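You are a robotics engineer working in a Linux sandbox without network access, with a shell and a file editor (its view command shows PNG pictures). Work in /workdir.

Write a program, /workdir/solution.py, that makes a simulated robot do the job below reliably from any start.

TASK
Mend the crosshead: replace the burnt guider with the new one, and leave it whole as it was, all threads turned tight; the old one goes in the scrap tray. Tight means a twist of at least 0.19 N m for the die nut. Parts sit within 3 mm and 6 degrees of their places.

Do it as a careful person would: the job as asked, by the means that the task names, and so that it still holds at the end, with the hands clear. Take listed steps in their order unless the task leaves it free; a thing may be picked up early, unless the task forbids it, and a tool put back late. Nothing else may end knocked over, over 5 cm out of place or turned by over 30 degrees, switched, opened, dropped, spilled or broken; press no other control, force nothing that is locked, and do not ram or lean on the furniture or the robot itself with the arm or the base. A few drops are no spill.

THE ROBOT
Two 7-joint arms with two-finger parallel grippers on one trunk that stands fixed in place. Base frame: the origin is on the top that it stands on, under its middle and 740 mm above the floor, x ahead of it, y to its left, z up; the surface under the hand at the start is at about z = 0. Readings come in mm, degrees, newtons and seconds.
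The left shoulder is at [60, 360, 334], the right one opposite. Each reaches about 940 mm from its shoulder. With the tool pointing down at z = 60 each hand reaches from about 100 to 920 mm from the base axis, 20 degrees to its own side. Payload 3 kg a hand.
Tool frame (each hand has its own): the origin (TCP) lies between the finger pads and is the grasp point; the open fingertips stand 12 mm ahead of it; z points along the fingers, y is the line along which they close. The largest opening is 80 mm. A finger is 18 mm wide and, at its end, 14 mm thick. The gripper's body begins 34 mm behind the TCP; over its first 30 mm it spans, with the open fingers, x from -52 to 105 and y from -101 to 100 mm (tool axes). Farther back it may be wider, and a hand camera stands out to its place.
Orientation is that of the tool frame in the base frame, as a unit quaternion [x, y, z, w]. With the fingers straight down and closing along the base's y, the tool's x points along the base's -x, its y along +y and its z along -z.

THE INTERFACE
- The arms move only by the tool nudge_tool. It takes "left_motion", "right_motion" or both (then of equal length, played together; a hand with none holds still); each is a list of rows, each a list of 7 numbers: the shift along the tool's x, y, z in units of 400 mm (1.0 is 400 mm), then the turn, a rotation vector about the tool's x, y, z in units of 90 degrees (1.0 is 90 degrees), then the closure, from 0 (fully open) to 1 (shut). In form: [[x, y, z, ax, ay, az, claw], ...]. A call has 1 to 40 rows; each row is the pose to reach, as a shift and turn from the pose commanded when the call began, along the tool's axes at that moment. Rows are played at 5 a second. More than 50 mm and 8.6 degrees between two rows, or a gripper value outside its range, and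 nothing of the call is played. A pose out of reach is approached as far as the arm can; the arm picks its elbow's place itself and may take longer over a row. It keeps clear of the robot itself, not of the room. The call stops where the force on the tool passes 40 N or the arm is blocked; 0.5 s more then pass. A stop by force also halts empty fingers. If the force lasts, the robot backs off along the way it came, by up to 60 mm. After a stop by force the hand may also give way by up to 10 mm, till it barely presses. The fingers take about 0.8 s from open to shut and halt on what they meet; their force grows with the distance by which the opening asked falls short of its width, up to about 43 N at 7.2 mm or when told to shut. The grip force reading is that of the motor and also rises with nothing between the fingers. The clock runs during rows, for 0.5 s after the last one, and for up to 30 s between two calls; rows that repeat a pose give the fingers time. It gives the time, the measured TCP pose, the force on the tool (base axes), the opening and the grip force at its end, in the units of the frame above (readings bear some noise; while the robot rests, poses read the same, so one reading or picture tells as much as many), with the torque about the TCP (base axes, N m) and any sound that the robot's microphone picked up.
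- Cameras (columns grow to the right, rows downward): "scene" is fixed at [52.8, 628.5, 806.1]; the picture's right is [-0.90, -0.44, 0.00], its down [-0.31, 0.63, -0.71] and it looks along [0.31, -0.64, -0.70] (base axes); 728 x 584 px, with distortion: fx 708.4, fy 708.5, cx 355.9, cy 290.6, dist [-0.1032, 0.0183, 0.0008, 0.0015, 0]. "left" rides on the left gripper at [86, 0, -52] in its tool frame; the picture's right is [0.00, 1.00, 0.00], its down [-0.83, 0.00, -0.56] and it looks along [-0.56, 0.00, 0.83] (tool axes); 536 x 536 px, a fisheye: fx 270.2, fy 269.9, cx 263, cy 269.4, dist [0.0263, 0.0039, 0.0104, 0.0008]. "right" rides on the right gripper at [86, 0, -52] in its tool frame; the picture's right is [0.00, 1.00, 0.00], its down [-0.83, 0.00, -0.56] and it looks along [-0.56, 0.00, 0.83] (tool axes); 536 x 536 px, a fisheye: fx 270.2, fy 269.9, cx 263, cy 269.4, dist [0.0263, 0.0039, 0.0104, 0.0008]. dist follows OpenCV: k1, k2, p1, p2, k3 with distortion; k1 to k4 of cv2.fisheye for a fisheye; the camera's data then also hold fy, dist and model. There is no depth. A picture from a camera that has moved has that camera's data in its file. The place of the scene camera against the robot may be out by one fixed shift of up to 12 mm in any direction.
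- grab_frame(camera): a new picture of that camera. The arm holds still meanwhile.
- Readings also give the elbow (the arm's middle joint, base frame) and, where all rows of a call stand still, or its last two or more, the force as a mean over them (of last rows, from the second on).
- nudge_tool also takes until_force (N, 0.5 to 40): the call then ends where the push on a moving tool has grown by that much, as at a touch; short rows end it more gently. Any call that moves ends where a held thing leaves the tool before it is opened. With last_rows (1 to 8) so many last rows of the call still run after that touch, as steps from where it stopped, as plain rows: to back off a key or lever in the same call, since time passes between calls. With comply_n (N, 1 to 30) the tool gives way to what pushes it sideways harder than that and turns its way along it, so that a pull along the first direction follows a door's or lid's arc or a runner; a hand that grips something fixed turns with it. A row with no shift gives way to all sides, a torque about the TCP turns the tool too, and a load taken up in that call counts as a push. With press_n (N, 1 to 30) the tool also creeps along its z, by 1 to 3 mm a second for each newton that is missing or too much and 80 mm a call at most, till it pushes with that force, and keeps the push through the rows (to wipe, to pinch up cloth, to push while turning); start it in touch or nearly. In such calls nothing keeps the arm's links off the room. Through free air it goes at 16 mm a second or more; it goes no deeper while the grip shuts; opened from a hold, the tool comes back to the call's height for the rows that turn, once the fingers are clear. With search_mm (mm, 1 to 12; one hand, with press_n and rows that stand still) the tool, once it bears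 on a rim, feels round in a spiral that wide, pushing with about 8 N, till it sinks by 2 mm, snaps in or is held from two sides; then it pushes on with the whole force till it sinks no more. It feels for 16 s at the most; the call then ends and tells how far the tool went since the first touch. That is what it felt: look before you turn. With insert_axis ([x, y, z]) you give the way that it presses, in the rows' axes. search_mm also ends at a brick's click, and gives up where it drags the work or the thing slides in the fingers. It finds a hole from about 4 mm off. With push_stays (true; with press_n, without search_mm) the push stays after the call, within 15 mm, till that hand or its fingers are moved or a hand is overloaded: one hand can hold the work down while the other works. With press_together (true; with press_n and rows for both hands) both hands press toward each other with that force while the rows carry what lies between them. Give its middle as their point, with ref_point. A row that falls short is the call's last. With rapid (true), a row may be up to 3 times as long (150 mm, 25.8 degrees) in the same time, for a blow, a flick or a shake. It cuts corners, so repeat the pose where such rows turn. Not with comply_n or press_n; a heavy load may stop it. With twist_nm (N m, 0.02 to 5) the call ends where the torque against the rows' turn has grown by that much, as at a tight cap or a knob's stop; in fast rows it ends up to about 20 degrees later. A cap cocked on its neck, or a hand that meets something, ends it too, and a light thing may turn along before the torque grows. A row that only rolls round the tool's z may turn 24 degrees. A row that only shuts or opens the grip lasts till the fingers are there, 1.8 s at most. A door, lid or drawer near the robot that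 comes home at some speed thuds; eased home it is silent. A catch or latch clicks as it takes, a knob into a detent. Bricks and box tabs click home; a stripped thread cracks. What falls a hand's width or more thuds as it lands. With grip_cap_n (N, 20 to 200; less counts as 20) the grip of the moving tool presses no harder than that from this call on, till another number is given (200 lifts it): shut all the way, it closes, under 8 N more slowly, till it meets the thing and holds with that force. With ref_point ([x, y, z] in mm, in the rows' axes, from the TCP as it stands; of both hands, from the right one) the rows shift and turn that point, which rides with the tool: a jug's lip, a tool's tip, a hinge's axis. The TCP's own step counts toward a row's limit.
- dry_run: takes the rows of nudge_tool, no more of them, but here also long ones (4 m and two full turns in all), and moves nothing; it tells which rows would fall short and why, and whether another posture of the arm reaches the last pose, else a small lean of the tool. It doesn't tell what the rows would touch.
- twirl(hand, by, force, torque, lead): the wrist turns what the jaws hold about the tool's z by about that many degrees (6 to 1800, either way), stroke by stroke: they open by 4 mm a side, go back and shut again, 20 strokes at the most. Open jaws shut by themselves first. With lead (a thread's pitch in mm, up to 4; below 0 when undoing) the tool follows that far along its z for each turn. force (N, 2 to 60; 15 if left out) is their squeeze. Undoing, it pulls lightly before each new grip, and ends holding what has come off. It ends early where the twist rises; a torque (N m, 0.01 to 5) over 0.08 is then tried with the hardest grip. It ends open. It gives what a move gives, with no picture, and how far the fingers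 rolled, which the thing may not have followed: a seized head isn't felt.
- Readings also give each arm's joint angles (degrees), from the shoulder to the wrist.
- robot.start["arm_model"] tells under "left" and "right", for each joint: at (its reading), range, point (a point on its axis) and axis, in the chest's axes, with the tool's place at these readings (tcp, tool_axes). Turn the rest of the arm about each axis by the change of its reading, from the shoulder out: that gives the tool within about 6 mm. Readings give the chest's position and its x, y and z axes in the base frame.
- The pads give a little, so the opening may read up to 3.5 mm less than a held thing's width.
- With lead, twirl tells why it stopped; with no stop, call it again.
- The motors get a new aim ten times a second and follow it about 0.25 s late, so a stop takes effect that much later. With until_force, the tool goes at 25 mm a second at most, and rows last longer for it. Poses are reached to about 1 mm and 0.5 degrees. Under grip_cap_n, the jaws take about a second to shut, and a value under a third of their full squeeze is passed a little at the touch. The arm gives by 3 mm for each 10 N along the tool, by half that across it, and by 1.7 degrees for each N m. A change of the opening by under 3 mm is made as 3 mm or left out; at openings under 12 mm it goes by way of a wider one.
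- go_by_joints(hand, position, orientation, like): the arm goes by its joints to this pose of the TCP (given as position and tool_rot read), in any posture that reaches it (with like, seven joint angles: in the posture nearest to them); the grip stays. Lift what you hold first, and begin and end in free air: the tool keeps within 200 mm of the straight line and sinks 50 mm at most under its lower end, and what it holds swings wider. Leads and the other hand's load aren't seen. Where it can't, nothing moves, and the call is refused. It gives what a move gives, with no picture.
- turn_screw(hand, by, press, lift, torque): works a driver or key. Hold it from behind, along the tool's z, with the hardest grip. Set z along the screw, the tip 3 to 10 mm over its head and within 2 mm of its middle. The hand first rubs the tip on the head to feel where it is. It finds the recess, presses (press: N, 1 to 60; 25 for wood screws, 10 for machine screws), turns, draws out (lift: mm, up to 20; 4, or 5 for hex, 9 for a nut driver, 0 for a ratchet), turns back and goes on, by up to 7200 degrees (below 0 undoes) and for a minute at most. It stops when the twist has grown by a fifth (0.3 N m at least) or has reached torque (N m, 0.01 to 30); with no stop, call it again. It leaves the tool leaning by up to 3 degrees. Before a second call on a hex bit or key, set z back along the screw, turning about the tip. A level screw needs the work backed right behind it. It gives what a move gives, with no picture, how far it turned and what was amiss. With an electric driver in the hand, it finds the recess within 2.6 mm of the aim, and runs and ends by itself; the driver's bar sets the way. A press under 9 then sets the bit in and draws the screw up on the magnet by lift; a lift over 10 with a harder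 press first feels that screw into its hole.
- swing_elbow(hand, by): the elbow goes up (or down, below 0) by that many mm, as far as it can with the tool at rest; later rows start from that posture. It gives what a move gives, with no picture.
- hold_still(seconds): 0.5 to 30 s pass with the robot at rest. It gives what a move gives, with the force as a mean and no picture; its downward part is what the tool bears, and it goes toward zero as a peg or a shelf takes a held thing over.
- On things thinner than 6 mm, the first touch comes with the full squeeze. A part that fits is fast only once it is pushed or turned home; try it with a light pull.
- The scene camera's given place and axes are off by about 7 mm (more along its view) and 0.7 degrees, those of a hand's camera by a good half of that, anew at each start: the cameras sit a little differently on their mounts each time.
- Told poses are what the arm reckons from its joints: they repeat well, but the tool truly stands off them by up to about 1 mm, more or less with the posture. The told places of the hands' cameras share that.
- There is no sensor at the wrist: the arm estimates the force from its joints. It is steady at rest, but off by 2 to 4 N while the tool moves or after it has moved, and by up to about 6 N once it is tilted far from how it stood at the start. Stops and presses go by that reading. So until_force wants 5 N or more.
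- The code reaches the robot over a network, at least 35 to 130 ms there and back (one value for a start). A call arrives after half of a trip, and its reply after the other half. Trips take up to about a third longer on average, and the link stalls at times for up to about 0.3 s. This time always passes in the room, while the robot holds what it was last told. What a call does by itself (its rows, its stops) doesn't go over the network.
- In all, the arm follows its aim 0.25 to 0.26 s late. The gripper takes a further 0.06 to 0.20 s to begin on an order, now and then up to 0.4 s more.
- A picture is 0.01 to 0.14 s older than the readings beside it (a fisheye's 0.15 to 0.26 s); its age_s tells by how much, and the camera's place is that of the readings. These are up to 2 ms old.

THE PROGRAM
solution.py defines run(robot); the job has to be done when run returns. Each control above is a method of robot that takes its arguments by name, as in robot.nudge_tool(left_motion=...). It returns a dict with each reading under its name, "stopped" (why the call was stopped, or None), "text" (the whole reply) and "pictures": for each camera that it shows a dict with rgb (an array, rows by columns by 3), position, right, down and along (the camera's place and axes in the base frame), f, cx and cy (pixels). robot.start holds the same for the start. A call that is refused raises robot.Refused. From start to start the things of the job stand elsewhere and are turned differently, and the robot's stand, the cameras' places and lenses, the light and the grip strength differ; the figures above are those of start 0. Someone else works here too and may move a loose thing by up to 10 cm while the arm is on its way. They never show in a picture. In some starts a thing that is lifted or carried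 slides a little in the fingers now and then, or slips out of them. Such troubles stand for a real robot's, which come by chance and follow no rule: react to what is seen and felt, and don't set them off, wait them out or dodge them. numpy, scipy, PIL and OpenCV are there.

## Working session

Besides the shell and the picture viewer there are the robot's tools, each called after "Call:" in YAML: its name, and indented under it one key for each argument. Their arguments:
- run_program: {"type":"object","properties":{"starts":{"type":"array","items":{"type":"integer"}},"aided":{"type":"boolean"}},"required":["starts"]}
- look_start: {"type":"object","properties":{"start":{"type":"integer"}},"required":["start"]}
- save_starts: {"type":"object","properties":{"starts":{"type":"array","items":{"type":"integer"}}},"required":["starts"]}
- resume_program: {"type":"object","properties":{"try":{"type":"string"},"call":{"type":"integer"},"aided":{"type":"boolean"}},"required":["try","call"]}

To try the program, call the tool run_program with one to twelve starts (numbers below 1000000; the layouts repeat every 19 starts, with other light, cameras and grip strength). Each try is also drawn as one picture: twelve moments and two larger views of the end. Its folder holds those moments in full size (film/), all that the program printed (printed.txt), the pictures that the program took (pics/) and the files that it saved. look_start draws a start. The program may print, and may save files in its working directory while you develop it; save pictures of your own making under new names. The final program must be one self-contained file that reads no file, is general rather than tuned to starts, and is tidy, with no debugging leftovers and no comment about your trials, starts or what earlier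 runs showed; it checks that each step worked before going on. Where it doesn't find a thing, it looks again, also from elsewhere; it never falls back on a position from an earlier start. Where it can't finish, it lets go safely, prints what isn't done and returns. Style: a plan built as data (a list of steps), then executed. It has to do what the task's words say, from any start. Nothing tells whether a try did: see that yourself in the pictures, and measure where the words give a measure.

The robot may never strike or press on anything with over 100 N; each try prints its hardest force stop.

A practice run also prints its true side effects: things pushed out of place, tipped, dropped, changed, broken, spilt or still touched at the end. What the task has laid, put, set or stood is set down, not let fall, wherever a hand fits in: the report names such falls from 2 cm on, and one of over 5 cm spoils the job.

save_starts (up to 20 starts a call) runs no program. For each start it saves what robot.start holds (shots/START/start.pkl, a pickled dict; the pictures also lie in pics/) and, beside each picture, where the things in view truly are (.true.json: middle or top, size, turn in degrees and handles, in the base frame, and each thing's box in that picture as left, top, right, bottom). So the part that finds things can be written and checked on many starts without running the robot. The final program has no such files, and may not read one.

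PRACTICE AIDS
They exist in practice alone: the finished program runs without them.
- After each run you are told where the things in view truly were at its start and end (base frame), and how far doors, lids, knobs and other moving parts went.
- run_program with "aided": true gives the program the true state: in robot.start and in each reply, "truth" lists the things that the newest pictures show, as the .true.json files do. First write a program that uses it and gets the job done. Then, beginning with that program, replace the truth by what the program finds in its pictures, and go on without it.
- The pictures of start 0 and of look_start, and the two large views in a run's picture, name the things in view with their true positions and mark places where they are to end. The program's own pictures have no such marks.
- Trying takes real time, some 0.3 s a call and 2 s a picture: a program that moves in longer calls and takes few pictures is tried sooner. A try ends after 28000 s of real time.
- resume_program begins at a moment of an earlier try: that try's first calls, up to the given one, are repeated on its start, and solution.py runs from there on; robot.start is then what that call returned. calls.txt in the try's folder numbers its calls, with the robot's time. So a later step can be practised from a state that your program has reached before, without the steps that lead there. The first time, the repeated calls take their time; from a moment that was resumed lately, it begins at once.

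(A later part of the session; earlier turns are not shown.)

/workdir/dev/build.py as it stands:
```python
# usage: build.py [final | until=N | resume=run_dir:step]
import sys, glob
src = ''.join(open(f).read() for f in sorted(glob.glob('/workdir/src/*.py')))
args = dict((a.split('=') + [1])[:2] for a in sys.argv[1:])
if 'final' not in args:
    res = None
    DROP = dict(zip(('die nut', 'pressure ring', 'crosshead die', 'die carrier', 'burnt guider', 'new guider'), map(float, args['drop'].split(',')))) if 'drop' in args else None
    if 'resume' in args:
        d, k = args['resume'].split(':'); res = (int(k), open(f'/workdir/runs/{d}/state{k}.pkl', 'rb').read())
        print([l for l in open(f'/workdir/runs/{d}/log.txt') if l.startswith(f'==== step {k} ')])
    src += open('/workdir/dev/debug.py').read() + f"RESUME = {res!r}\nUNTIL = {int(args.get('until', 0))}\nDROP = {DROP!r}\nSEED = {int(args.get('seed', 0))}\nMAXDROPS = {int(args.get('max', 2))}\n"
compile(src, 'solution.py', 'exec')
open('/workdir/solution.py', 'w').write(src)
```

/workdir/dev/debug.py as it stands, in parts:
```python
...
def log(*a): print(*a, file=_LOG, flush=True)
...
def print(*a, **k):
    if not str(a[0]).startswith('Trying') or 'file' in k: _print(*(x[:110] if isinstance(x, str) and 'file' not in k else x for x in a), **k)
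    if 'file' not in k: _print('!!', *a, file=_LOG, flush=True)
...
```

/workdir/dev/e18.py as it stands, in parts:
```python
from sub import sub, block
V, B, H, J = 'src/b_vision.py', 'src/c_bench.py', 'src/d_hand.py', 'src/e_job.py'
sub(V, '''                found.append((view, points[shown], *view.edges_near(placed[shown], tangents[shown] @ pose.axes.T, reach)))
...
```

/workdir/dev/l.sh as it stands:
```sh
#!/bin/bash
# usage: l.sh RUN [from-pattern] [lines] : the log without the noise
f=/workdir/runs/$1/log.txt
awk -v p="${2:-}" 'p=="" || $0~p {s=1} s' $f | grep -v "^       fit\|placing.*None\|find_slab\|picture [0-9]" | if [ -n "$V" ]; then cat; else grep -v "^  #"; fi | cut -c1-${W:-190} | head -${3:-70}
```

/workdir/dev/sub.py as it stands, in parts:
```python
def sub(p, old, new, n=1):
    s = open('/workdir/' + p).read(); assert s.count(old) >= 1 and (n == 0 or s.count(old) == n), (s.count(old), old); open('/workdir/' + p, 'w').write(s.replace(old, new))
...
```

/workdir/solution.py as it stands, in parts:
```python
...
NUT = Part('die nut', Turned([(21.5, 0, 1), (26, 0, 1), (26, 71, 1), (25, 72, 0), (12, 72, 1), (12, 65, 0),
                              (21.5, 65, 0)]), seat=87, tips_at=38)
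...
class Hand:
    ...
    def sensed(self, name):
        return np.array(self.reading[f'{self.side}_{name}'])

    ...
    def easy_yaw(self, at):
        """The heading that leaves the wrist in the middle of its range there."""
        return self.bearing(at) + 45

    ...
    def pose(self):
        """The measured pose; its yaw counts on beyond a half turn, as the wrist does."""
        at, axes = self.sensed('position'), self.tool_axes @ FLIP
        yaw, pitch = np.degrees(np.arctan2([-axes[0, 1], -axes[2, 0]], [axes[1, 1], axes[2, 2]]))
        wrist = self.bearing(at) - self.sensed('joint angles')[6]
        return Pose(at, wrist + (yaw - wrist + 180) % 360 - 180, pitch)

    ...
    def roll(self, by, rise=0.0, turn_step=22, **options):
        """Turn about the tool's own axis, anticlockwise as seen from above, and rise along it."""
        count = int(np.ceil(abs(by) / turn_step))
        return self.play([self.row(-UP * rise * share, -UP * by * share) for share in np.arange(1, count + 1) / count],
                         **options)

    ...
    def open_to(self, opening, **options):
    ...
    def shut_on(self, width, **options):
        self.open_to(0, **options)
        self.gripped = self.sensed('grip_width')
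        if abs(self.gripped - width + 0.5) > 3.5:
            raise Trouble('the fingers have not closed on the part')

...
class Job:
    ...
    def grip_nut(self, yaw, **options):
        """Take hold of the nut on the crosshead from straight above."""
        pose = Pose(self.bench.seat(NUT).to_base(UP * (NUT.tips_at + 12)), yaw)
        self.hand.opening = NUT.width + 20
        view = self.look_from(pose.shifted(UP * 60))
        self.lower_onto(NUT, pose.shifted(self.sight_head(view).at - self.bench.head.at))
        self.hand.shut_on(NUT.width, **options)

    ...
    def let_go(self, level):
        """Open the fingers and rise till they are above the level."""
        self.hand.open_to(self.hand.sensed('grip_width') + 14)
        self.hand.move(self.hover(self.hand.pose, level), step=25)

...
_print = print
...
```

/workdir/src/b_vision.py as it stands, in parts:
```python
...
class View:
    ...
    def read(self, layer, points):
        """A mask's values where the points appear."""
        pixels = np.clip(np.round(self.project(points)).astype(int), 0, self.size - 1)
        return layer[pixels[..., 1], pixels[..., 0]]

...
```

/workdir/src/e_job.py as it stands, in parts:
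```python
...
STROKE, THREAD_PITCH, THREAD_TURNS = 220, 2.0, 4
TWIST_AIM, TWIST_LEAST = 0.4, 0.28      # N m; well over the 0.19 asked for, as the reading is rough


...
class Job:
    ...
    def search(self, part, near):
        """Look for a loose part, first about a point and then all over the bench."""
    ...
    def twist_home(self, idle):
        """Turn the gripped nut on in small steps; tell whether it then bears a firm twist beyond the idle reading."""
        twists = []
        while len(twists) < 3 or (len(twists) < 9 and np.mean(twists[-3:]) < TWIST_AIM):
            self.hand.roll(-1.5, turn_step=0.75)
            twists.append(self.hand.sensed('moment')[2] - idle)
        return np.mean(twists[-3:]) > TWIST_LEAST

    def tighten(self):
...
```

```bash
cd /workdir && python - <<'E'
import glob,re,numpy as np
for f in sorted(glob.glob('runs/04[25]*/log.txt')+glob.glob('runs/037*/log.txt')):
    L=open(f).read().split('\n')
    idx=[i for i,l in enumerate(L) if 'twist_home' in l and 'True' in l]
    if not idx: continue
    i=idx[-1]; idle=float(re.search(r'twist_home\s+([-\d.]+)',L[i])[1])
    j=i-1; seq=[]
    while 'twist_nm' not in L[j]:
        m=re.search(r' y(-?\d+) .*Mz([-\d.]+)',L[j])
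        if m: seq.append(round(float(m[2])-idle,2))
        j-=1
    yaw=[re.search(r'die nut \[[^\]]*\] y(-?\d+)',l) for l in L]; yaw=[m[1] for m in yaw if m][-1]
    print(f.split('/')[1],'end yaw',yaw,'idle',idle,seq[::-1])
E
V=1 W=230 dev/l.sh 045_start578 "==== step 12" 200 | tail -32
```

```text
037_start191 end yaw 103 idle -0.07 [0.35, 0.42, 0.38, 0.42]
037_start201 end yaw 162 idle -0.06 [0.35, 0.51, 0.37]
037_start202 end yaw 25 idle 0.12 [0.26, 0.36, 0.61]
037_start203 end yaw 15 idle 0.07 [0.28, 0.68, 0.43]
037_start204 end yaw 109 idle -0.03 [0.35, 0.42, 0.54]
037_start205 end yaw 21 idle -0.06 [0.24, 0.2, 0.21, 0.16, 0.26, 0.28, 0.27, 0.3, 0.56]
037_start206 end yaw 18 idle 0.06 [0.24, 0.34, 0.32, 0.26, 0.4, 0.47, 0.59]
037_start208 end yaw 16 idle 0.03 [0.43, 0.45, 0.37]
037_start211 end yaw 31 idle 0.15 [0.23, 0.51, 0.57]
037_start220 end yaw 26 idle 0.07 [0.38, 0.36, 0.33, 0.41, 0.36, 0.26, 0.4, 0.72]
042_start381 end yaw 21 idle -0.11 [0.38, 0.53, 0.85]
042_start395 end yaw 15 idle 0.02 [0.32, 0.68, 0.7]
042_start471 end yaw 22 idle 0.02 [0.28, 0.18, 0.34, 0.52, 0.41]
042_start472 end yaw 33 idle -0.11 [0.25, 0.34, 0.33, 0.31, 0.37, 0.92]
042_start478 end yaw 22 idle -0.02 [0.26, 0.43, 0.62]
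042_start479 end yaw 22 idle -0.01 [0.29, 0.48, 0.66]
045_start571 end yaw 25 idle 0.04 [0.21, 0.32, 0.33, 0.22, 0.23, 0.21, 0.33, 0.26, 0.43]
045_start573 end yaw 15 idle 0.12 [0.3, 0.31, 0.31, 0.53, 0.57]
045_start574 end yaw 20 idle 0.06 [0.37, 0.33, 0.3, 0.38, 0.47, 0.4]
045_start576 end yaw 17 idle 0.01 [0.25, 0.27, 0.28, 0.3, 0.38, 0.38, 0.38, 0.4, 0.41]
045_start578 end yaw 37 idle -0.07 [0.43, 0.4, 0.37]
045_start579 end yaw 26 idle -0.04 [0.23, 0.23, 0.23, 0.24, 0.39, 0.51, 0.63]
045_start581 end yaw 18 idle 0.04 [0.36, 0.6, 0.67]
045_start583 end yaw 17 idle 0.21 [0.49, 0.28, 0.61]
045_start585 end yaw 24 idle -0.11 [0.43, 0.37, 0.33, 0.51]
045_start586 end yaw 14 idle -0.05 [0.29, 0.24, 0.24, 0.29, 0.27, 0.51, 0.4, 0.4]
045_start588 end yaw 19 idle 0.07 [0.45, 0.4, 0.51]
  #369 r t637.1 n1  p[304.5, 50.2, 133.1] y-6 p0.1 F[1.5, 0.0, -0.8] Mz0.01 w62.0 f0.1 q[47, 8, 11, 141, -3, 29, 67]  
  #370 r t639.7 n10  p[306.5, 49.4, 133.3] y-146 p-0.2 F[0.9, -1.9, -1.3] Mz-0.17 w62.0 f0.0 q[18, 11, 38, 141, -13, 30, -145]  
  #371 r t641.5 n1  p[305.4, 50.4, 133.3] y-146 p-0.2 F[-0.8, 0.0, -0.9] Mz-0.13 w51.8 f23.0 q[19, 11, 38, 141, -13, 30, -145]  
  #372 r t645.5 n15 {'twist_nm': 0.33} p[304.3, 50.2, 132.0] y-6 p-0.0 F[-3.4, 2.1, 0.6] Mz0.01 w51.8 f23.0 q[45, 9, 13, 142, -4, 29, 68]  
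  #373 r t646.9 n1  p[304.3, 50.2, 131.9] y-7 p-0.0 F[3.1, 0.4, -0.4] Mz-0.01 w61.8 f0.1 q[45, 9, 13, 142, -4, 29, 68]  
  #374 r t649.7 n11  p[306.5, 49.8, 132.0] y-146 p-0.3 F[0.8, -0.2, -1.4] Mz-0.09 w61.8 f0.1 q[15, 12, 41, 141, -15, 30, -144]  
  #375 r t651.6 n1  p[305.5, 50.5, 132.0] y-146 p-0.3 F[-0.9, 1.2, -1.8] Mz0.0 w51.5 f23.2 q[15, 12, 41, 141, -15, 30, -144]  
  #376 r t655.2 n15 {'twist_nm': 0.33} p[304.2, 50.1, 130.7] y-6 p-0.0 F[-5.5, 0.5, -0.4] Mz-0.09 w51.5 f23.6 q[43, 9, 15, 142, -5, 29, 68]  
  #377 r t656.6 n1  p[304.2, 50.1, 130.7] y-6 p-0.0 F[1.1, -1.5, -0.9] Mz-0.07 w61.5 f0.0 q[43, 9, 15, 142, -5, 29, 69]  
  #378 r t659.4 n11  p[306.0, 49.3, 131.2] y-146 p-0.1 F[0.9, -0.7, -1.3] Mz-0.08 w61.5 f0.0 q[13, 12, 44, 141, -17, 30, -143]  
  #379 r t661.3 n1  p[305.0, 50.4, 131.0] y-145 p-0.1 F[-0.6, 0.7, -2.0] Mz-0.13 w51.8 f23.4 q[13, 12, 43, 141, -17, 30, -142]  
  #380 r t664.9 n15 {'twist_nm': 0.33} p[304.4, 50.2, 129.8] y-6 p0.1 F[-3.9, -0.3, -1.4] Mz-0.03 w51.8 f23.8 q[42, 9, 16, 141, -5, 29, 69]  
      T die nut [305, 50, 115] y37 t0
  #381 r t666.3 n1  p[304.4, 50.2, 129.8] y-6 p0.1 F[1.3, -0.8, -1.9] Mz0.03 w61.8 f0.0 q[42, 9, 16, 141, -5, 29, 69]  
  #382 r t669.1 n11  p[305.8, 49.7, 129.7] y-145 p-0.0 F[0.4, -0.8, -1.7] Mz-0.04 w61.8 f0.0 q[11, 13, 45, 141, -19, 30, -142]  
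  #383 r t670.8 n1  p[305.1, 50.0, 129.9] y-146 p-0.0 F[-1.7, 1.0, -1.9] Mz-0.07 w52.0 f23.1 q[11, 13, 45, 141, -19, 30, -141]  
  #384 r t674.5 n28 {'twist_nm': 0.33} p[305.0, 49.4, 129.3] y101 p0.1 F[0.0, 0.3, -1.5] Mz-0.23 w51.8 f23.0 q[28, 10, 29, 141, -10, 29, -33] stopped in row 16 (right hand): the torque grew by the amount asked; the commanded pose 
  #385 r t675.5 n2  p[305.0, 49.4, 129.3] y100 p0.1 F[1.6, -0.1, -2.1] Mz0.36 w51.8 f24.1 q[28, 10, 29, 141, -10, 29, -33]  
  #386 r t676.5 n2  p[304.9, 49.4, 129.3] y99 p0.1 F[1.9, -0.1, -1.6] Mz0.33 w51.8 f23.2 q[28, 10, 29, 141, -10, 29, -31]  
  #387 r t677.5 n2  p[304.9, 49.4, 129.3] y97 p0.1 F[2.3, -0.5, -1.8] Mz0.3 w51.8 f23.5 q[28, 10, 29, 141, -10, 29, -30]  
    twist_home  -0.07 -> True
  #388 r t678.5 n1  p[304.9, 49.4, 129.2] y97 p0.1 F[2.1, -0.1, -2.3] Mz-0.02 w65.8 f0.1 q[28, 10, 29, 141, -10, 29, -30]  
  #389 r t679.7 n3  p[304.0, 49.9, 177.6] y97 p0.1 F[1.7, -1.2, -3.3] Mz-0.08 w65.8 f0.2 q[27, 2, 31, 141, -2, 36, -35]  
  #391 r t681.2 n4  p[306.5, 49.3, 181.3] y97 p0.1 F[0.6, -0.9, -4.4] Mz-0.07 w65.8 f0.1 q[27, 2, 31, 141, -2, 36, -36]  
    sight_head   -> P([305.6  49.7   0. ] y-0 p0.0)
    height_on_head  die nut  -> 0.25
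==== step 13 withdraw (after call 392, t 681.2)
  #393 r t682.4 n1  p[306.4, 49.3, 181.2] y97 p0.1 F[0.6, -1.0, -4.5] Mz-0.09 w79.8 f0.1 q[27, 2, 31, 141, -2, 36, -36]  
  #394 r t683.4 n2  p[306.4, 49.3, 181.2] y97 p0.1 F[0.6, -1.0, -4.4] Mz-0.08 w79.8 f0.1 q[27, 2, 31, 141, -2, 36, -36]  
  #395 r t685.0 n5  p[305.9, 49.0, 330.0] y97 p-0.2 F[0.8, -0.4, -2.2] Mz0.01 w79.8 f0.1 q[28, -13, 29, 132, 7, 59, -43]  
!! The crosshead is mended.
!! cpu 101 calls 395 pics 55
```

```bash
cd /workdir && python dev/build.py until=2 && cat >> solution.py <<'E'
_run3 = run
def run(robot):
    _run3(robot)
    job = _S['job']; h, b = job.hand, job.bench
    f = open('curve.txt', 'w')
    job.grip_nut(h.easy_yaw(b.head.at), grip_cap_n=28)
    def sweep(name, by, n, stop=9):
        for _ in range(n):
            h.roll(by, turn_step=abs(by) / 2)
            t = [x for x in h.reading.get('truth', []) if x['name'] == 'die nut']
            _print(name, round(h.pose.yaw, 1), t and t[0]['yaw'], h.sensed('moment')[2], h.cracked, file=f, flush=True)
            if abs(h.sensed('moment')[2]) > stop or h.cracked: break
    sweep('undo', 2, 25)
    sweep('redo', -2, 50, 0.55)
    sweep('undo2', 2, 30)
    sweep('redo2', -2, 55, 2.5)
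    job.let_go(170)
E
```

```text
(no output)
```

Call:
run_program:
  starts: [578,579,580]
  aided: true

```text
start 578: the program ran to its end; ended at 189 s after 162 calls; force stops 0; side effects: none; picture: runs/046_start578/film.png
truly, at the start (base frame, mm): new guider middle [358.0, -66.0, 25.0], turned -134.0 degrees; crosshead die middle [305.0, 50.0, 130.0], turned -90.0 degrees; pressure ring middle [305.0, 50.0, 139.0], turned -90.0 degrees; die nut middle [305.0, 50.0, 115.0], turned -90.0 degrees; scrap top [349.0, -205.0, 4.0], turned -89.0 degrees; leaflet middle [620.0, 38.0, 133.0], turned -78.0 degrees; scrap tray middle [349.0, -205.0, 18.0], turned -89.0 degrees
truly, at the end (base frame, mm): new guider middle [358.0, -66.0, 25.0], turned -134.0 degrees; crosshead die middle [305.0, 50.0, 130.0], turned -90.0 degrees; pressure ring middle [305.0, 50.0, 139.0], turned -90.0 degrees; die nut middle [305.0, 50.0, 115.0], turned -90.0 degrees; scrap top [349.0, -205.0, 4.0], turned -89.0 degrees; scrap tray middle [349.0, -205.0, 18.0], turned -89.0 degrees; leaflet middle [620.0, 38.0, 133.0], turned -78.0 degrees
The crosshead is mended.
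cpu 17 calls 14 pics 5

start 579: the program ran to its end; ended at 184 s after 164 calls; force stops 0; side effects: none; picture: runs/046_start579/film.png
truly, at the start (base frame, mm): new guider middle [343.0, 72.0, 25.0], turned -161.0 degrees; crosshead die middle [255.0, 200.0, 130.0], turned -90.0 degrees; pressure ring middle [255.0, 200.0, 139.0], turned -90.0 degrees; die nut middle [255.0, 200.0, 115.0], turned -90.0 degrees; scrap top [89.0, 122.0, 4.0], turned 12.0 degrees; leaflet middle [545.0, 186.0, 133.0], turned -107.0 degrees
truly, at the end (base frame, mm): new guider middle [343.0, 72.0, 25.0], turned -161.0 degrees; crosshead die middle [255.0, 200.0, 130.0], turned -90.0 degrees; pressure ring middle [255.0, 200.0, 139.0], turned -90.0 degrees; die nut middle [255.0, 200.0, 115.0], turned -90.0 degrees; scrap top [89.0, 122.0, 4.0], turned 12.0 degrees; scrap tray middle [89.0, 122.0, 18.0], turned 12.0 degrees; leaflet middle [545.0, 186.0, 133.0], turned -107.0 degrees
The crosshead is mended.
cpu 17 calls 14 pics 5

start 580: the program ran to its end; ended at 193 s after 158 calls; force stops 0; side effects: none; picture: runs/046_start580/film.png
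truly, at the start (base frame, mm): new guider middle [453.0, 121.0, 25.0], turned 0.0 degrees; crosshead die middle [305.0, 150.0, 130.0], turned -90.0 degrees; pressure ring middle [305.0, 150.0, 139.0], turned -90.0 degrees; die nut middle [305.0, 150.0, 115.0], turned -90.0 degrees; scrap top [415.0, -111.0, 4.0], turned 102.0 degrees; leaflet middle [626.0, 35.0, 133.0], turned -95.0 degrees; scrap tray middle [415.0, -111.0, 18.0], turned 102.0 degrees
truly, at the end (base frame, mm): new guider middle [453.0, 121.0, 25.0], turned 0.0 degrees; crosshead die middle [305.0, 150.0, 130.0], turned -90.0 degrees; pressure ring middle [305.0, 150.0, 139.0], turned -90.0 degrees; die nut middle [305.0, 150.0, 115.0], turned -90.0 degrees; scrap top [415.0, -111.0, 4.0], turned 102.0 degrees; scrap tray middle [415.0, -111.0, 18.0], turned 102.0 degrees; leaflet middle [626.0, 35.0, 133.0], turned -95.0 degrees
The crosshead is mended.
cpu 26 calls 14 pics 5
```

```bash
cd /workdir && for s in 578 579 580; do echo == $s; awk '{if($1!=p){printf "\n%s: ",$1;p=$1} printf "%s/%s/%s%s ",$2,$3,$4,($5=="True"?"CRACK":"")}' runs/046_start$s/curve.txt; echo; done
```

```text
== 578

undo: 105.0/-89.0/-0.32 107.2/-87.0/-0.32 109.3/-85.0/-0.32 111.1/-83.0/-0.29 113.3/-81.0/-0.32 115.2/-79.0/-0.29 117.2/-77.0/-0.3 119.3/-75.0/-0.22 121.6/-72.0/-0.17 123.5/-70.0/-0.15 125.4/-68.0/-0.07 127.4/-67.0/-0.05 129.6/-64.0/-0.04 131.9/-62.0/-0.08 133.7/-60.0/-0.08 135.7/-58.0/-0.07 137.5/-56.0/-0.09 139.8/-54.0/-0.02 141.6/-52.0/0.02 143.6/-50.0/0.02 145.7/-48.0/0.03 147.6/-46.0/0.07 149.7/-44.0/0.04 151.8/-42.0/-0.01 153.8/-40.0/-0.03 
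redo: 152.0/-42.0/-0.05 149.9/-44.0/0.02 148.1/-46.0/0.02 145.8/-48.0/0.01 144.1/-50.0/0.02 141.9/-52.0/0.02 140.0/-54.0/0.01 138.1/-56.0/0.05 136.0/-58.0/-0.01 133.9/-60.0/0.04 131.8/-62.0/0.06 129.9/-64.0/0.11 128.0/-66.0/0.15 126.1/-68.0/0.1 124.3/-70.0/0.09 122.0/-72.0/0.17 120.4/-74.0/0.2 118.2/-76.0/0.23 116.2/-78.0/0.24 114.4/-79.0/0.28 112.4/-81.0/0.28 110.4/-83.0/0.27 108.4/-86.0/0.36 106.3/-88.0/0.4 104.6/-89.0/0.42 102.9/-90.0/0.52 100.6/-90.0/0.34 98.4/-90.0/0.22 96.6/-90.0/0.41 94.9/-90.0/0.56 
undo2: 95.2/-90.0/-0.34 97.0/-88.0/-0.29 99.0/-86.0/-0.28 101.3/-84.0/-0.26 103.2/-82.0/-0.27 105.3/-80.0/-0.25 107.2/-78.0/-0.2 109.4/-76.0/-0.24 111.3/-74.0/-0.24 113.5/-71.0/-0.21 115.7/-69.0/-0.13 117.5/-68.0/-0.1 119.3/-66.0/-0.07 121.5/-63.0/-0.05 123.5/-61.0/-0.01 125.9/-59.0/-0.07 127.6/-57.0/-0.07 129.7/-55.0/-0.11 131.5/-54.0/-0.09 133.7/-51.0/-0.1 135.4/-50.0/-0.06 137.7/-47.0/-0.04 139.5/-45.0/0.03 141.8/-43.0/-0.02 143.6/-41.0/-0.05 145.9/-39.0/-0.02 147.8/-37.0/-0.08 149.8/-35.0/-0.04 151.8/-33.0/-0.04 153.8/-31.0/-0.03 
redo2: 151.8/-33.0/0.09 150.0/-35.0/0.1 147.8/-37.0/0.01 145.9/-39.0/0.07 143.8/-41.0/0.06 141.8/-43.0/0.07 139.8/-45.0/-0.06 137.7/-47.0/0.06 136.0/-49.0/0.0 134.0/-51.0/-0.01 132.0/-53.0/-0.07 129.9/-55.0/-0.05 127.9/-57.0/-0.07 125.9/-59.0/0.0 123.9/-61.0/-0.04 121.8/-63.0/0.05 119.9/-65.0/0.12 118.0/-67.0/0.12 115.9/-69.0/0.14 113.9/-71.0/0.17 112.2/-73.0/0.19 110.0/-75.0/0.18 108.2/-77.0/0.21 106.3/-79.0/0.21 104.5/-81.0/0.17 102.5/-83.0/0.31 100.6/-84.0/0.37 98.3/-87.0/0.35 96.5/-89.0/0.43 94.9/-90.0/0.72 93.1/-90.0/0.64 90.6/-90.0/0.36 88.4/-90.0/0.35 86.6/-90.0/0.42 84.7/-90.0/0.31 82.9/-90.0/0.55 80.7/-90.0/0.44 79.1/-90.0/0.49 76.9/-90.0/0.41 74.7/-90.0/0.36 72.4/-90.0/0.33 70.7/-90.0/0.33 68.9/-90.0/0.58 66.8/-90.0/0.62 64.6/-90.0/0.57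 62.3/-90.0/0.3 60.5/-90.0/0.25 58.4/-90.0/0.21 56.7/-90.0/0.41 54.8/-90.0/0.58 53.0/-90.0/0.55 50.6/-90.0/0.43 48.5/-90.0/0.22 46.4/-90.0/0.32 44.9/-90.0/0.56 
== 579

undo: 116.9/-89.0/-0.49 119.3/-87.0/-0.39 121.0/-85.0/-0.47 123.2/-83.0/-0.28 125.1/-81.0/-0.21 127.2/-79.0/-0.27 129.3/-77.0/-0.14 131.5/-74.0/-0.17 133.3/-73.0/-0.28 135.3/-71.0/-0.13 137.7/-68.0/-0.02 139.7/-66.0/-0.09 141.9/-64.0/-0.19 143.7/-62.0/-0.07 145.6/-60.0/0.01 147.7/-58.0/-0.15 149.7/-56.0/-0.14 151.8/-54.0/-0.01 153.5/-52.0/-0.06 155.7/-50.0/0.05 157.5/-48.0/-0.05 159.9/-46.0/-0.07 161.6/-44.0/-0.07 163.8/-42.0/-0.06 165.6/-40.0/0.02 
redo: 163.8/-42.0/-0.11 162.1/-44.0/-0.11 160.0/-46.0/-0.05 157.7/-48.0/-0.09 156.0/-50.0/-0.03 154.1/-52.0/-0.1 151.9/-54.0/-0.04 150.0/-56.0/-0.12 147.8/-58.0/0.01 146.2/-60.0/-0.11 143.9/-62.0/-0.05 142.1/-64.0/-0.1 139.8/-66.0/-0.12 138.2/-68.0/0.07 136.2/-70.0/0.0 134.2/-72.0/0.03 132.1/-74.0/-0.05 130.5/-76.0/0.12 128.3/-78.0/0.26 126.3/-80.0/0.2 124.4/-82.0/0.23 122.6/-83.0/0.19 120.5/-85.0/0.35 118.4/-87.0/0.28 116.3/-90.0/0.14 114.9/-90.0/0.42 112.4/-90.0/0.31 110.6/-90.0/0.27 108.8/-90.0/0.53 106.8/-90.0/0.51 104.8/-90.0/0.46 102.8/-90.0/0.59 
undo2: 103.1/-90.0/-0.33 105.3/-87.0/-0.39 106.9/-86.0/-0.52 109.2/-84.0/-0.46 110.9/-82.0/-0.49 113.3/-80.0/-0.35 115.1/-78.0/-0.37 117.3/-75.0/-0.35 119.2/-74.0/-0.37 121.4/-71.0/-0.4 123.7/-69.0/-0.11 125.5/-67.0/-0.07 127.4/-65.0/-0.22 129.4/-63.0/-0.16 131.7/-61.0/-0.03 133.5/-59.0/-0.13 136.0/-57.0/-0.08 137.5/-55.0/-0.07 139.5/-53.0/0.0 141.9/-51.0/-0.2 143.5/-49.0/-0.25 145.6/-47.0/-0.14 147.7/-45.0/-0.24 149.6/-43.0/-0.08 151.6/-41.0/-0.15 153.5/-39.0/-0.1 155.8/-37.0/-0.25 157.5/-35.0/-0.35 159.6/-33.0/-0.13 161.7/-31.0/-0.27 
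redo2: 160.0/-33.0/-0.19 158.0/-35.0/-0.19 155.8/-37.0/-0.11 153.8/-39.0/-0.15 152.0/-41.0/-0.08 150.0/-43.0/-0.14 147.8/-45.0/0.01 146.0/-47.0/0.01 143.8/-49.0/-0.07 141.9/-51.0/0.03 140.0/-53.0/-0.13 137.8/-55.0/-0.04 136.0/-57.0/-0.12 134.1/-59.0/-0.07 131.8/-61.0/-0.13 129.9/-63.0/-0.13 128.0/-65.0/0.04 125.7/-67.0/-0.14 124.3/-69.0/0.05 122.2/-71.0/0.19 120.4/-72.0/0.09 118.2/-75.0/0.11 116.5/-76.0/0.12 114.4/-78.0/0.23 112.4/-80.0/0.31 110.4/-82.0/0.22 108.4/-84.0/0.33 106.7/-86.0/0.31 104.3/-88.0/0.24 102.7/-90.0/0.2 100.4/-90.0/0.52 98.4/-90.0/0.31 96.3/-90.0/0.37 95.2/-90.0/0.53 93.0/-90.0/0.55 90.9/-90.0/0.52 88.7/-90.0/0.32 86.6/-90.0/0.27 84.4/-90.0/0.03 82.9/-90.0/0.43 81.0/-90.0/0.34 78.9/-90.0/0.46 76.8/-90.0/0.29 74.8/-90.0/0.37 72.6/-90.0/0.27 70.6/-90.0/0.2 68.8/-90.0/0.57 66.9/-90.0/0.52 64.6/-90.0/0.46 62.9/-90.0/0.49 60.6/-90.0/0.28 58.3/-90.0/0.14 56.9/-90.0/0.6 55.0/-90.0/0.47 52.8/-90.0/0.47 
== 580

undo: 110.6/-89.0/-0.29 112.6/-87.0/-0.45 114.7/-85.0/-0.6 116.6/-83.0/-0.44 118.4/-81.0/-0.26 120.5/-79.0/-0.28 122.8/-77.0/-0.31 124.7/-75.0/-0.1 126.8/-73.0/-0.12 129.1/-70.0/-0.06 130.8/-69.0/-0.07 132.8/-67.0/-0.13 135.0/-64.0/-0.01 137.1/-62.0/-0.16 139.0/-60.0/-0.19 140.8/-58.0/-0.27 143.0/-56.0/-0.28 144.8/-54.0/-0.23 147.0/-52.0/-0.37 148.9/-50.0/-0.32 150.9/-48.0/-0.12 152.9/-46.0/-0.1 154.9/-44.0/-0.11 156.9/-42.0/-0.07 158.9/-40.0/-0.07 
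redo: 157.0/-42.0/-0.09 155.5/-44.0/0.01 153.5/-46.0/-0.1 151.4/-48.0/-0.02 149.5/-50.0/-0.1 147.4/-52.0/-0.09 145.4/-54.0/-0.27 143.4/-56.0/-0.2 141.6/-58.0/-0.15 139.4/-60.0/0.08 137.5/-62.0/-0.09 135.3/-64.0/0.22 133.3/-66.0/0.15 131.3/-68.0/0.01 129.4/-70.0/0.0 127.5/-72.0/0.08 125.7/-73.0/0.1 123.7/-76.0/0.04 121.5/-78.0/0.07 119.7/-80.0/0.16 117.7/-81.0/0.14 116.0/-83.0/0.15 114.0/-85.0/0.24 112.0/-87.0/0.24 110.0/-89.0/0.38 108.3/-90.0/0.65 
undo2: 108.8/-90.0/-0.34 110.4/-88.0/-0.5 112.6/-86.0/-0.53 114.5/-84.0/-0.57 116.4/-82.0/-0.53 118.5/-80.0/-0.31 120.7/-78.0/-0.3 122.8/-76.0/-0.34 124.9/-74.0/-0.19 127.0/-71.0/-0.19 128.8/-70.0/-0.16 130.8/-68.0/-0.14 132.9/-66.0/-0.05 135.0/-64.0/-0.16 136.9/-62.0/-0.04 139.1/-59.0/-0.01 141.2/-57.0/0.04 143.0/-55.0/0.08 145.1/-53.0/-0.16 147.2/-51.0/-0.08 149.0/-50.0/0.01 150.9/-48.0/0.02 152.9/-46.0/-0.19 155.4/-43.0/-0.03 157.0/-41.0/0.03 159.1/-39.0/-0.07 161.1/-37.0/-0.11 163.2/-35.0/-0.16 164.9/-34.0/-0.18 166.9/-32.0/-0.11 
redo2: 165.2/-33.0/-0.17 163.4/-35.0/0.12 161.4/-37.0/0.05 159.3/-39.0/0.03 157.3/-41.0/-0.01 155.3/-43.0/0.07 153.5/-45.0/0.02 151.3/-47.0/-0.01 149.3/-49.0/0.03 147.3/-51.0/-0.1 145.2/-53.0/-0.24 143.2/-55.0/-0.11 141.5/-57.0/-0.15 139.3/-59.0/-0.19 137.3/-61.0/-0.16 135.3/-63.0/-0.05 133.3/-65.0/-0.03 131.5/-67.0/0.06 129.6/-69.0/-0.04 127.3/-71.0/0.08 125.6/-73.0/0.11 123.5/-75.0/0.27 121.8/-77.0/0.18 119.9/-79.0/0.15 117.9/-81.0/0.07 116.1/-83.0/0.26 113.9/-85.0/0.29 111.8/-87.0/0.24 109.8/-89.0/0.18 108.6/-90.0/0.36 106.3/-90.0/0.34 104.5/-90.0/0.37 102.3/-90.0/0.47 99.9/-90.0/0.19 97.8/-90.0/0.43 96.3/-90.0/0.54 94.3/-90.0/0.64 92.6/-90.0/0.45 90.3/-90.0/0.43 87.7/-90.0/0.27 85.5/-90.0/0.35 83.8/-90.0/0.5 82.5/-90.0/0.73 80.2/-90.0/0.58 78.1/-90.0/0.25 75.9/-90.0/0.42 74.2/-90.0/0.34 71.8/-90.0/0.25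 70.5/-90.0/0.37 68.7/-90.0/0.55 66.3/-90.0/0.29 64.1/-90.0/0.33 61.8/-90.0/0.25 59.7/-90.0/0.26 58.0/-90.0/0.19 
```

```bash
cd /workdir && grep -il "cracks\|a crack\|cracked" runs/*/log.txt runs/*/printed.txt | head; python - <<'E'
import glob,re,numpy as np
out=[]; free=[]
for f in sorted(glob.glob('runs/04[25]*/log.txt')+glob.glob('runs/03[2-7]*/log.txt')):
    L=[l for l in open(f).read().split('\n') if not l.startswith('      T')]
    mz=lambda l: float(re.search(r'Mz([-\d.]+)',l)[1])
    for i,l in enumerate(L):
        if 'twist_home' in l and l.startswith('    twist'):
            idle=float(re.search(r'twist_home\s+([-\d.]+)',l)[1])
            out.append((l.split()[-1], round(mz(L[i-1])-idle,2), round(mz(L[i-1])-mz(L[i+1]),2), round(mz(L[i+1])-idle,2)))
        if 'twist_nm' in l and 'stopped' not in l and 'Mz' in L[i+1]:
            free.append(mz(l)-mz(L[i+1]))
print(len(out)); 
t=np.array([o[1:] for o in out if o[0]=='True'])
print('last-idle',np.percentile(t[:,0],[0,5,25,50,75,100])); print('drop',np.sort(t[:,1])); print('open-idle sd',t[:,2].std(), t[:,2].mean())
print([o for o in out if o[0]!='True'])
print('free-running drop',len(free),np.mean(free).round(3),np.std(free).round(3),np.percentile(free,[0,1,50,99,100]))
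E
```

```text
57
last-idle [0.24  0.364 0.42  0.57  0.67  0.92 ]
drop [0.21 0.24 0.27 0.28 0.31 0.31 0.32 0.35 0.38 0.38 0.39 0.4  0.4  0.41
 0.43 0.44 0.45 0.48 0.5  0.5  0.51 0.52 0.52 0.53 0.55 0.56 0.56 0.57
 0.59 0.59 0.6  0.62 0.64 0.64 0.65 0.65 0.65 0.67 0.67 0.67 0.68 0.68
 0.7  0.73 0.74 0.76 0.87 0.91 0.93]
open-idle sd 0.06918698444909646 0.012653061224489795
[('False', -0.06, 0.03, -0.09), ('False', -0.05, -0.02, -0.03), ('False', -0.04, 0.03, -0.07), ('False', -0.1, -0.04, -0.06), ('False', -0.03, 0.05, -0.08), ('False', 0.02, -0.05, 0.07), ('False', 0.09, 0.04, 0.05), ('False', 0.27, 0.34, -0.07)]
free-running drop 292 -0.006 0.051 [-0.21   -0.1109 -0.01    0.1418  0.16  ]
```

```bash
cd /workdir && python dev/build.py until=2 && cat >> solution.py <<'E'
_run3 = run
def run(robot):
    _run3(robot)
    job = _S['job']; h, b = job.hand, job.bench
    f = open('curve.txt', 'w')
    job.grip_nut(h.easy_yaw(b.head.at) + 80, grip_cap_n=28)
    def sweep(name, by, n, stop=9):
        for _ in range(n):
            h.roll(by, turn_step=abs(by) / 2)
            t = [x for x in h.reading.get('truth', []) if x['name'] == 'die nut']
            _print(name, round(h.sensed('finger_force').item()), t and t[0]['yaw'], h.sensed('moment')[2], h.cracked, file=f, flush=True)
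            if abs(h.sensed('moment')[2]) > stop or h.cracked: break
    sweep('cap28', -2, 25)
    h.open_to(62); h.shut_on(NUT.width, grip_cap_n=200)
    sweep('full1', -1, 25)
    sweep('full2', -2, 25)
    sweep('undo', 2, 16)
    job.let_go(170)
E
```

```text
(no output)
```

Call:
run_program:
  starts: [433,472,381,471]
  aided: true

```text
start 433: the program ran to its end; ended at 156 s after 117 calls; force stops 8, the hardest at 40 N; side effects: none; picture: runs/047_start433/film.png
truly, at the start (base frame, mm): new guider middle [146.0, -116.0, 25.0], turned -142.0 degrees; crosshead die middle [255.0, 0.0, 130.0], turned -90.0 degrees; pressure ring middle [255.0, 0.0, 139.0], turned -90.0 degrees; die nut middle [255.0, 0.0, 115.0], turned -90.0 degrees; scrap top [322.0, -249.0, 4.0], turned -89.0 degrees; leaflet middle [560.0, -79.0, 133.0], turned -100.0 degrees; scrap tray middle [322.0, -249.0, 18.0], turned -89.0 degrees
truly, at the end (base frame, mm): new guider middle [146.0, -116.0, 25.0], turned -142.0 degrees; crosshead die middle [255.0, 0.0, 130.0], turned -90.0 degrees; pressure ring middle [255.0, 0.0, 139.0], turned -90.0 degrees; die nut middle [255.0, 0.0, 115.0], turned -58.0 degrees; scrap top [322.0, -249.0, 4.0], turned -89.0 degrees; scrap tray middle [322.0, -249.0, 18.0], turned -89.0 degrees; leaflet middle [560.0, -79.0, 133.0], turned -100.0 degrees
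The crosshead is mended.
cpu 28 calls 14 pics 5

start 472: the program ran to its end; ended at 158 s after 117 calls; force stops 0; side effects: none; picture: runs/047_start472/film.png
truly, at the start (base frame, mm): new guider middle [99.0, -186.0, 25.0], turned 130.0 degrees; crosshead die middle [255.0, 50.0, 130.0], turned -90.0 degrees; pressure ring middle [255.0, 50.0, 139.0], turned -90.0 degrees; die nut middle [255.0, 50.0, 115.0], turned -90.0 degrees; scrap top [287.0, -119.0, 4.0], turned 108.0 degrees; leaflet middle [516.0, 141.0, 133.0], turned -98.0 degrees
truly, at the end (base frame, mm): new guider middle [99.0, -186.0, 25.0], turned 130.0 degrees; crosshead die middle [255.0, 50.0, 130.0], turned -90.0 degrees; pressure ring middle [255.0, 50.0, 139.0], turned -90.0 degrees; die nut middle [255.0, 50.0, 115.0], turned -60.0 degrees; scrap top [287.0, -119.0, 4.0], turned 108.0 degrees; scrap tray middle [287.0, -119.0, 18.0], turned 108.0 degrees; leaflet middle [516.0, 141.0, 133.0], turned -98.0 degrees
The crosshead is mended.
cpu 27 calls 14 pics 5

start 381: the program ran to its end; ended at 142 s after 115 calls; force stops 1, the hardest at 40 N; side effects: none; picture: runs/047_start381/film.png
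truly, at the start (base frame, mm): new guider middle [302.0, 85.0, 9.0], turned -82.0 degrees; crosshead die middle [205.0, 150.0, 130.0], turned -90.0 degrees; pressure ring middle [205.0, 150.0, 139.0], turned -90.0 degrees; die nut middle [205.0, 150.0, 115.0], turned -90.0 degrees; scrap top [284.0, -112.0, 4.0], turned -93.0 degrees; leaflet middle [459.0, 51.0, 133.0], turned -88.0 degrees
truly, at the end (base frame, mm): new guider middle [302.0, 85.0, 9.0], turned -82.0 degrees; crosshead die middle [205.0, 150.0, 130.0], turned -90.0 degrees; pressure ring middle [205.0, 150.0, 139.0], turned -90.0 degrees; die nut middle [205.0, 150.0, 115.0], turned -59.0 degrees; scrap top [284.0, -112.0, 4.0], turned -93.0 degrees; leaflet middle [459.0, 51.0, 133.0], turned -88.0 degrees; scrap tray middle [284.0, -112.0, 18.0], turned -93.0 degrees
The crosshead is mended.
cpu 18 calls 14 pics 5

start 471: the program ran to its end; ended at 148 s after 117 calls; force stops 2, the hardest at 40 N; side effects: none; picture: runs/047_start471/film.png
truly, at the start (base frame, mm): new guider middle [146.0, -116.0, 25.0], turned -142.0 degrees; crosshead die middle [255.0, 0.0, 130.0], turned -90.0 degrees; pressure ring middle [255.0, 0.0, 139.0], turned -90.0 degrees; die nut middle [255.0, 0.0, 115.0], turned -90.0 degrees; scrap top [322.0, -249.0, 4.0], turned -89.0 degrees; leaflet middle [560.0, -79.0, 133.0], turned -100.0 degrees; scrap tray middle [322.0, -249.0, 18.0], turned -89.0 degrees
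truly, at the end (base frame, mm): new guider middle [146.0, -116.0, 25.0], turned -142.0 degrees; crosshead die middle [255.0, 0.0, 130.0], turned -90.0 degrees; pressure ring middle [255.0, 0.0, 139.0], turned -90.0 degrees; die nut middle [255.0, 0.0, 115.0], turned -60.0 degrees; scrap top [322.0, -249.0, 4.0], turned -89.0 degrees; scrap tray middle [322.0, -249.0, 18.0], turned -89.0 degrees; leaflet middle [560.0, -79.0, 133.0], turned -100.0 degrees
The crosshead is mended.
cpu 17 calls 14 pics 5
```

```bash
cd /workdir && for s in 433 472 381 471; do echo == $s; awk '{if($1!=p){printf "\n%s (grip %s N, yaw %s): ",$1,$2,$3;p=$1} printf "%s%s ",$4,($5=="True"?"CRACK":"")}' runs/047_start$s/curve.txt; echo; done
```

```text
== 433

cap28 (grip 26 N, yaw -90.0): 0.52 0.62 0.65 0.5 0.49 0.32 0.4 0.62 0.69 0.61 0.38 0.43 0.43 0.76 0.59 0.66 0.52 0.22 0.27 0.5 0.59 0.6 0.39 0.43 0.39 
full1 (grip 43 N, yaw -90.0): 0.39 0.64 0.88 1.21 1.17 0.29 0.81 1.22 0.13 0.72 1.13 1.14 0.1 0.66 1.09 0.02 0.48 0.92 0.83 0.79 0.61 0.55 0.62 0.53 0.54 
full2 (grip 43 N, yaw -90.0): 0.95 0.91 0.89 0.45 0.32 0.31 0.89 0.73 0.97 -0.07 0.56 0.65 -0.1 0.42 0.48 0.99 1.03 0.02 1.06 1.0 0.57 0.68 0.66 1.13 -0.03 
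undo (grip 44 N, yaw -89.0): -0.41 -0.42 -0.33 -0.17 -0.25 -0.23 -0.19 -0.23 -0.04 -0.08 -0.09 -0.02 -0.07 0.03 0.07 -0.04 
== 472

cap28 (grip 31 N, yaw -90.0): 0.33 0.45 0.6 0.93 0.83 0.45 0.36 0.38 0.74 0.89 0.69 0.51 0.22 0.37 0.81 0.7 0.89 0.51 0.21 0.31 0.55 0.97 0.68 0.63 0.54 
full1 (grip 31 N, yaw -90.0): 0.46 0.5 0.45 0.34 0.6 0.92 0.52 0.88 0.83 0.75 0.71 0.69 0.39 0.42 0.35 0.4 0.6 0.16 0.51 0.65 0.65 0.81 0.72 0.83 0.52 
full2 (grip 31 N, yaw -90.0): 0.45 0.36 0.41 0.79 0.81 0.65 0.35 0.38 0.26 0.65 0.55 0.65 0.41 0.57 0.41 0.33 0.8 0.6 0.57 0.42 0.41 0.42 0.68 0.52 0.6 
undo (grip 31 N, yaw -90.0): -0.37 -0.46 -0.48 -0.26 -0.4 -0.47 -0.43 -0.4 -0.35 -0.44 -0.09 -0.22 0.02 -0.06 -0.06 -0.17 
== 381

cap28 (grip 27 N, yaw -90.0): 0.67 0.64 0.47 0.46 0.32 0.25 0.27 0.84 0.5 0.58 0.3 0.2 0.25 0.74 0.49 0.55 0.58 0.05 0.41 0.4 0.56 0.65 0.34 0.55 0.58 
full1 (grip 33 N, yaw -90.0): 0.32 0.27 -0.17 0.4 0.55 0.71 0.8 0.62 0.73 0.53 0.55 0.36 0.49 0.51 0.55 0.4 0.66 0.65 0.76 0.88 0.64 0.59 0.63 0.74 0.49 
full2 (grip 33 N, yaw -90.0): 0.42 0.31 0.7 0.82 0.62 0.58 0.64 0.52 0.57 0.74 0.57 0.63 0.25 0.4 0.43 0.9 0.66 0.63 0.54 0.15 0.34 0.78 0.63 0.65 0.51 
undo (grip 33 N, yaw -90.0): -0.38 -0.43 -0.35 -0.4 -0.37 -0.24 -0.4 -0.27 -0.22 -0.22 -0.31 -0.22 -0.27 -0.24 -0.08 -0.09 
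== 471

cap28 (grip 24 N, yaw -90.0): 0.58 0.55 0.41 0.34 0.39 0.31 0.39 0.53 0.52 0.47 0.31 0.15 0.33 0.61 0.63 0.37 0.35 0.21 0.18 0.41 0.56 0.52 0.42 0.05 0.17 
full1 (grip 39 N, yaw -90.0): 0.41 0.32 0.72 1.01 -0.06 0.57 0.84 0.95 0.87 0.55 0.72 0.72 0.38 0.49 0.57 0.36 0.54 0.81 0.91 0.85 0.83 0.88 0.63 0.54 0.85 
full2 (grip 39 N, yaw -90.0): 0.48 0.08 0.27 0.82 0.73 0.81 0.7 0.55 0.31 0.32 0.86 0.93 0.77 0.58 0.44 0.46 0.82 0.98 0.77 0.51 0.51 0.51 0.49 0.9 0.76 
undo (grip 39 N, yaw -90.0): -0.25 -0.32 -0.41 -0.48 -0.38 -0.3 -0.34 -0.23 -0.23 -0.18 -0.14 -0.11 -0.04 -0.07 -0.11 -0.01 
```

```bash
cd /workdir/dev && python - <<'E'
from sub import sub
sub('src/e_job.py', "TWIST_AIM, TWIST_LEAST = 0.4, 0.28      # N m; well over the 0.19 asked for, as the reading is rough\n",
 "TIGHT = 0.35            # N m; well over the 0.19 asked for, as the reading is rough\n")
sub('src/e_job.py', '''        """Turn the gripped nut on in small steps; tell whether it then bears a firm twist beyond the idle reading."""
        twists = []
        while len(twists) < 3 or (len(twists) < 9 and np.mean(twists[-3:]) < TWIST_AIM):
            self.hand.roll(-1.5, turn_step=0.75)
            twists.append(self.hand.sensed('moment')[2] - idle)
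        return np.mean(twists[-3:]) > TWIST_LEAST
''', '''        """Turn the nut on in small steps, and tell whether it has borne a firm twist beyond the idle reading.

        The grip is light enough to slip once the nut is home, which spares the thread.
        """
        twists = []
        for _ in range(15):
            self.hand.roll(-2, turn_step=1)
            twists.append(self.hand.sensed('moment')[2] - idle)
        return np.mean(sorted(twists)[-4:]) > TIGHT
''')
E
cd .. && grep -n "TWIST_\|\bTIGHT\b" src/*.py; python dev/build.py && cat >> solution.py <<'E'
_run3 = run
def run(robot):
    _run3(robot)
    job = _S['job']; h, b = job.hand, job.bench
    job.grip_nut(h.easy_yaw(b.head.at), grip_cap_n=28)
    out = []
    for by in [-2] * 6:
        h.roll(by, turn_step=1)
        out.append([x['yaw'] for x in h.reading.get('truth', []) if x['name'] == 'die nut'] or None)
    log('FURTHER', out)
    job.let_go(170)
E
```

```text
src/e_job.py:12:TIGHT = 0.35            # N m; well over the 0.19 asked for, as the reading is rough
src/e_job.py:594:        return np.mean(sorted(twists)[-4:]) > TIGHT
```

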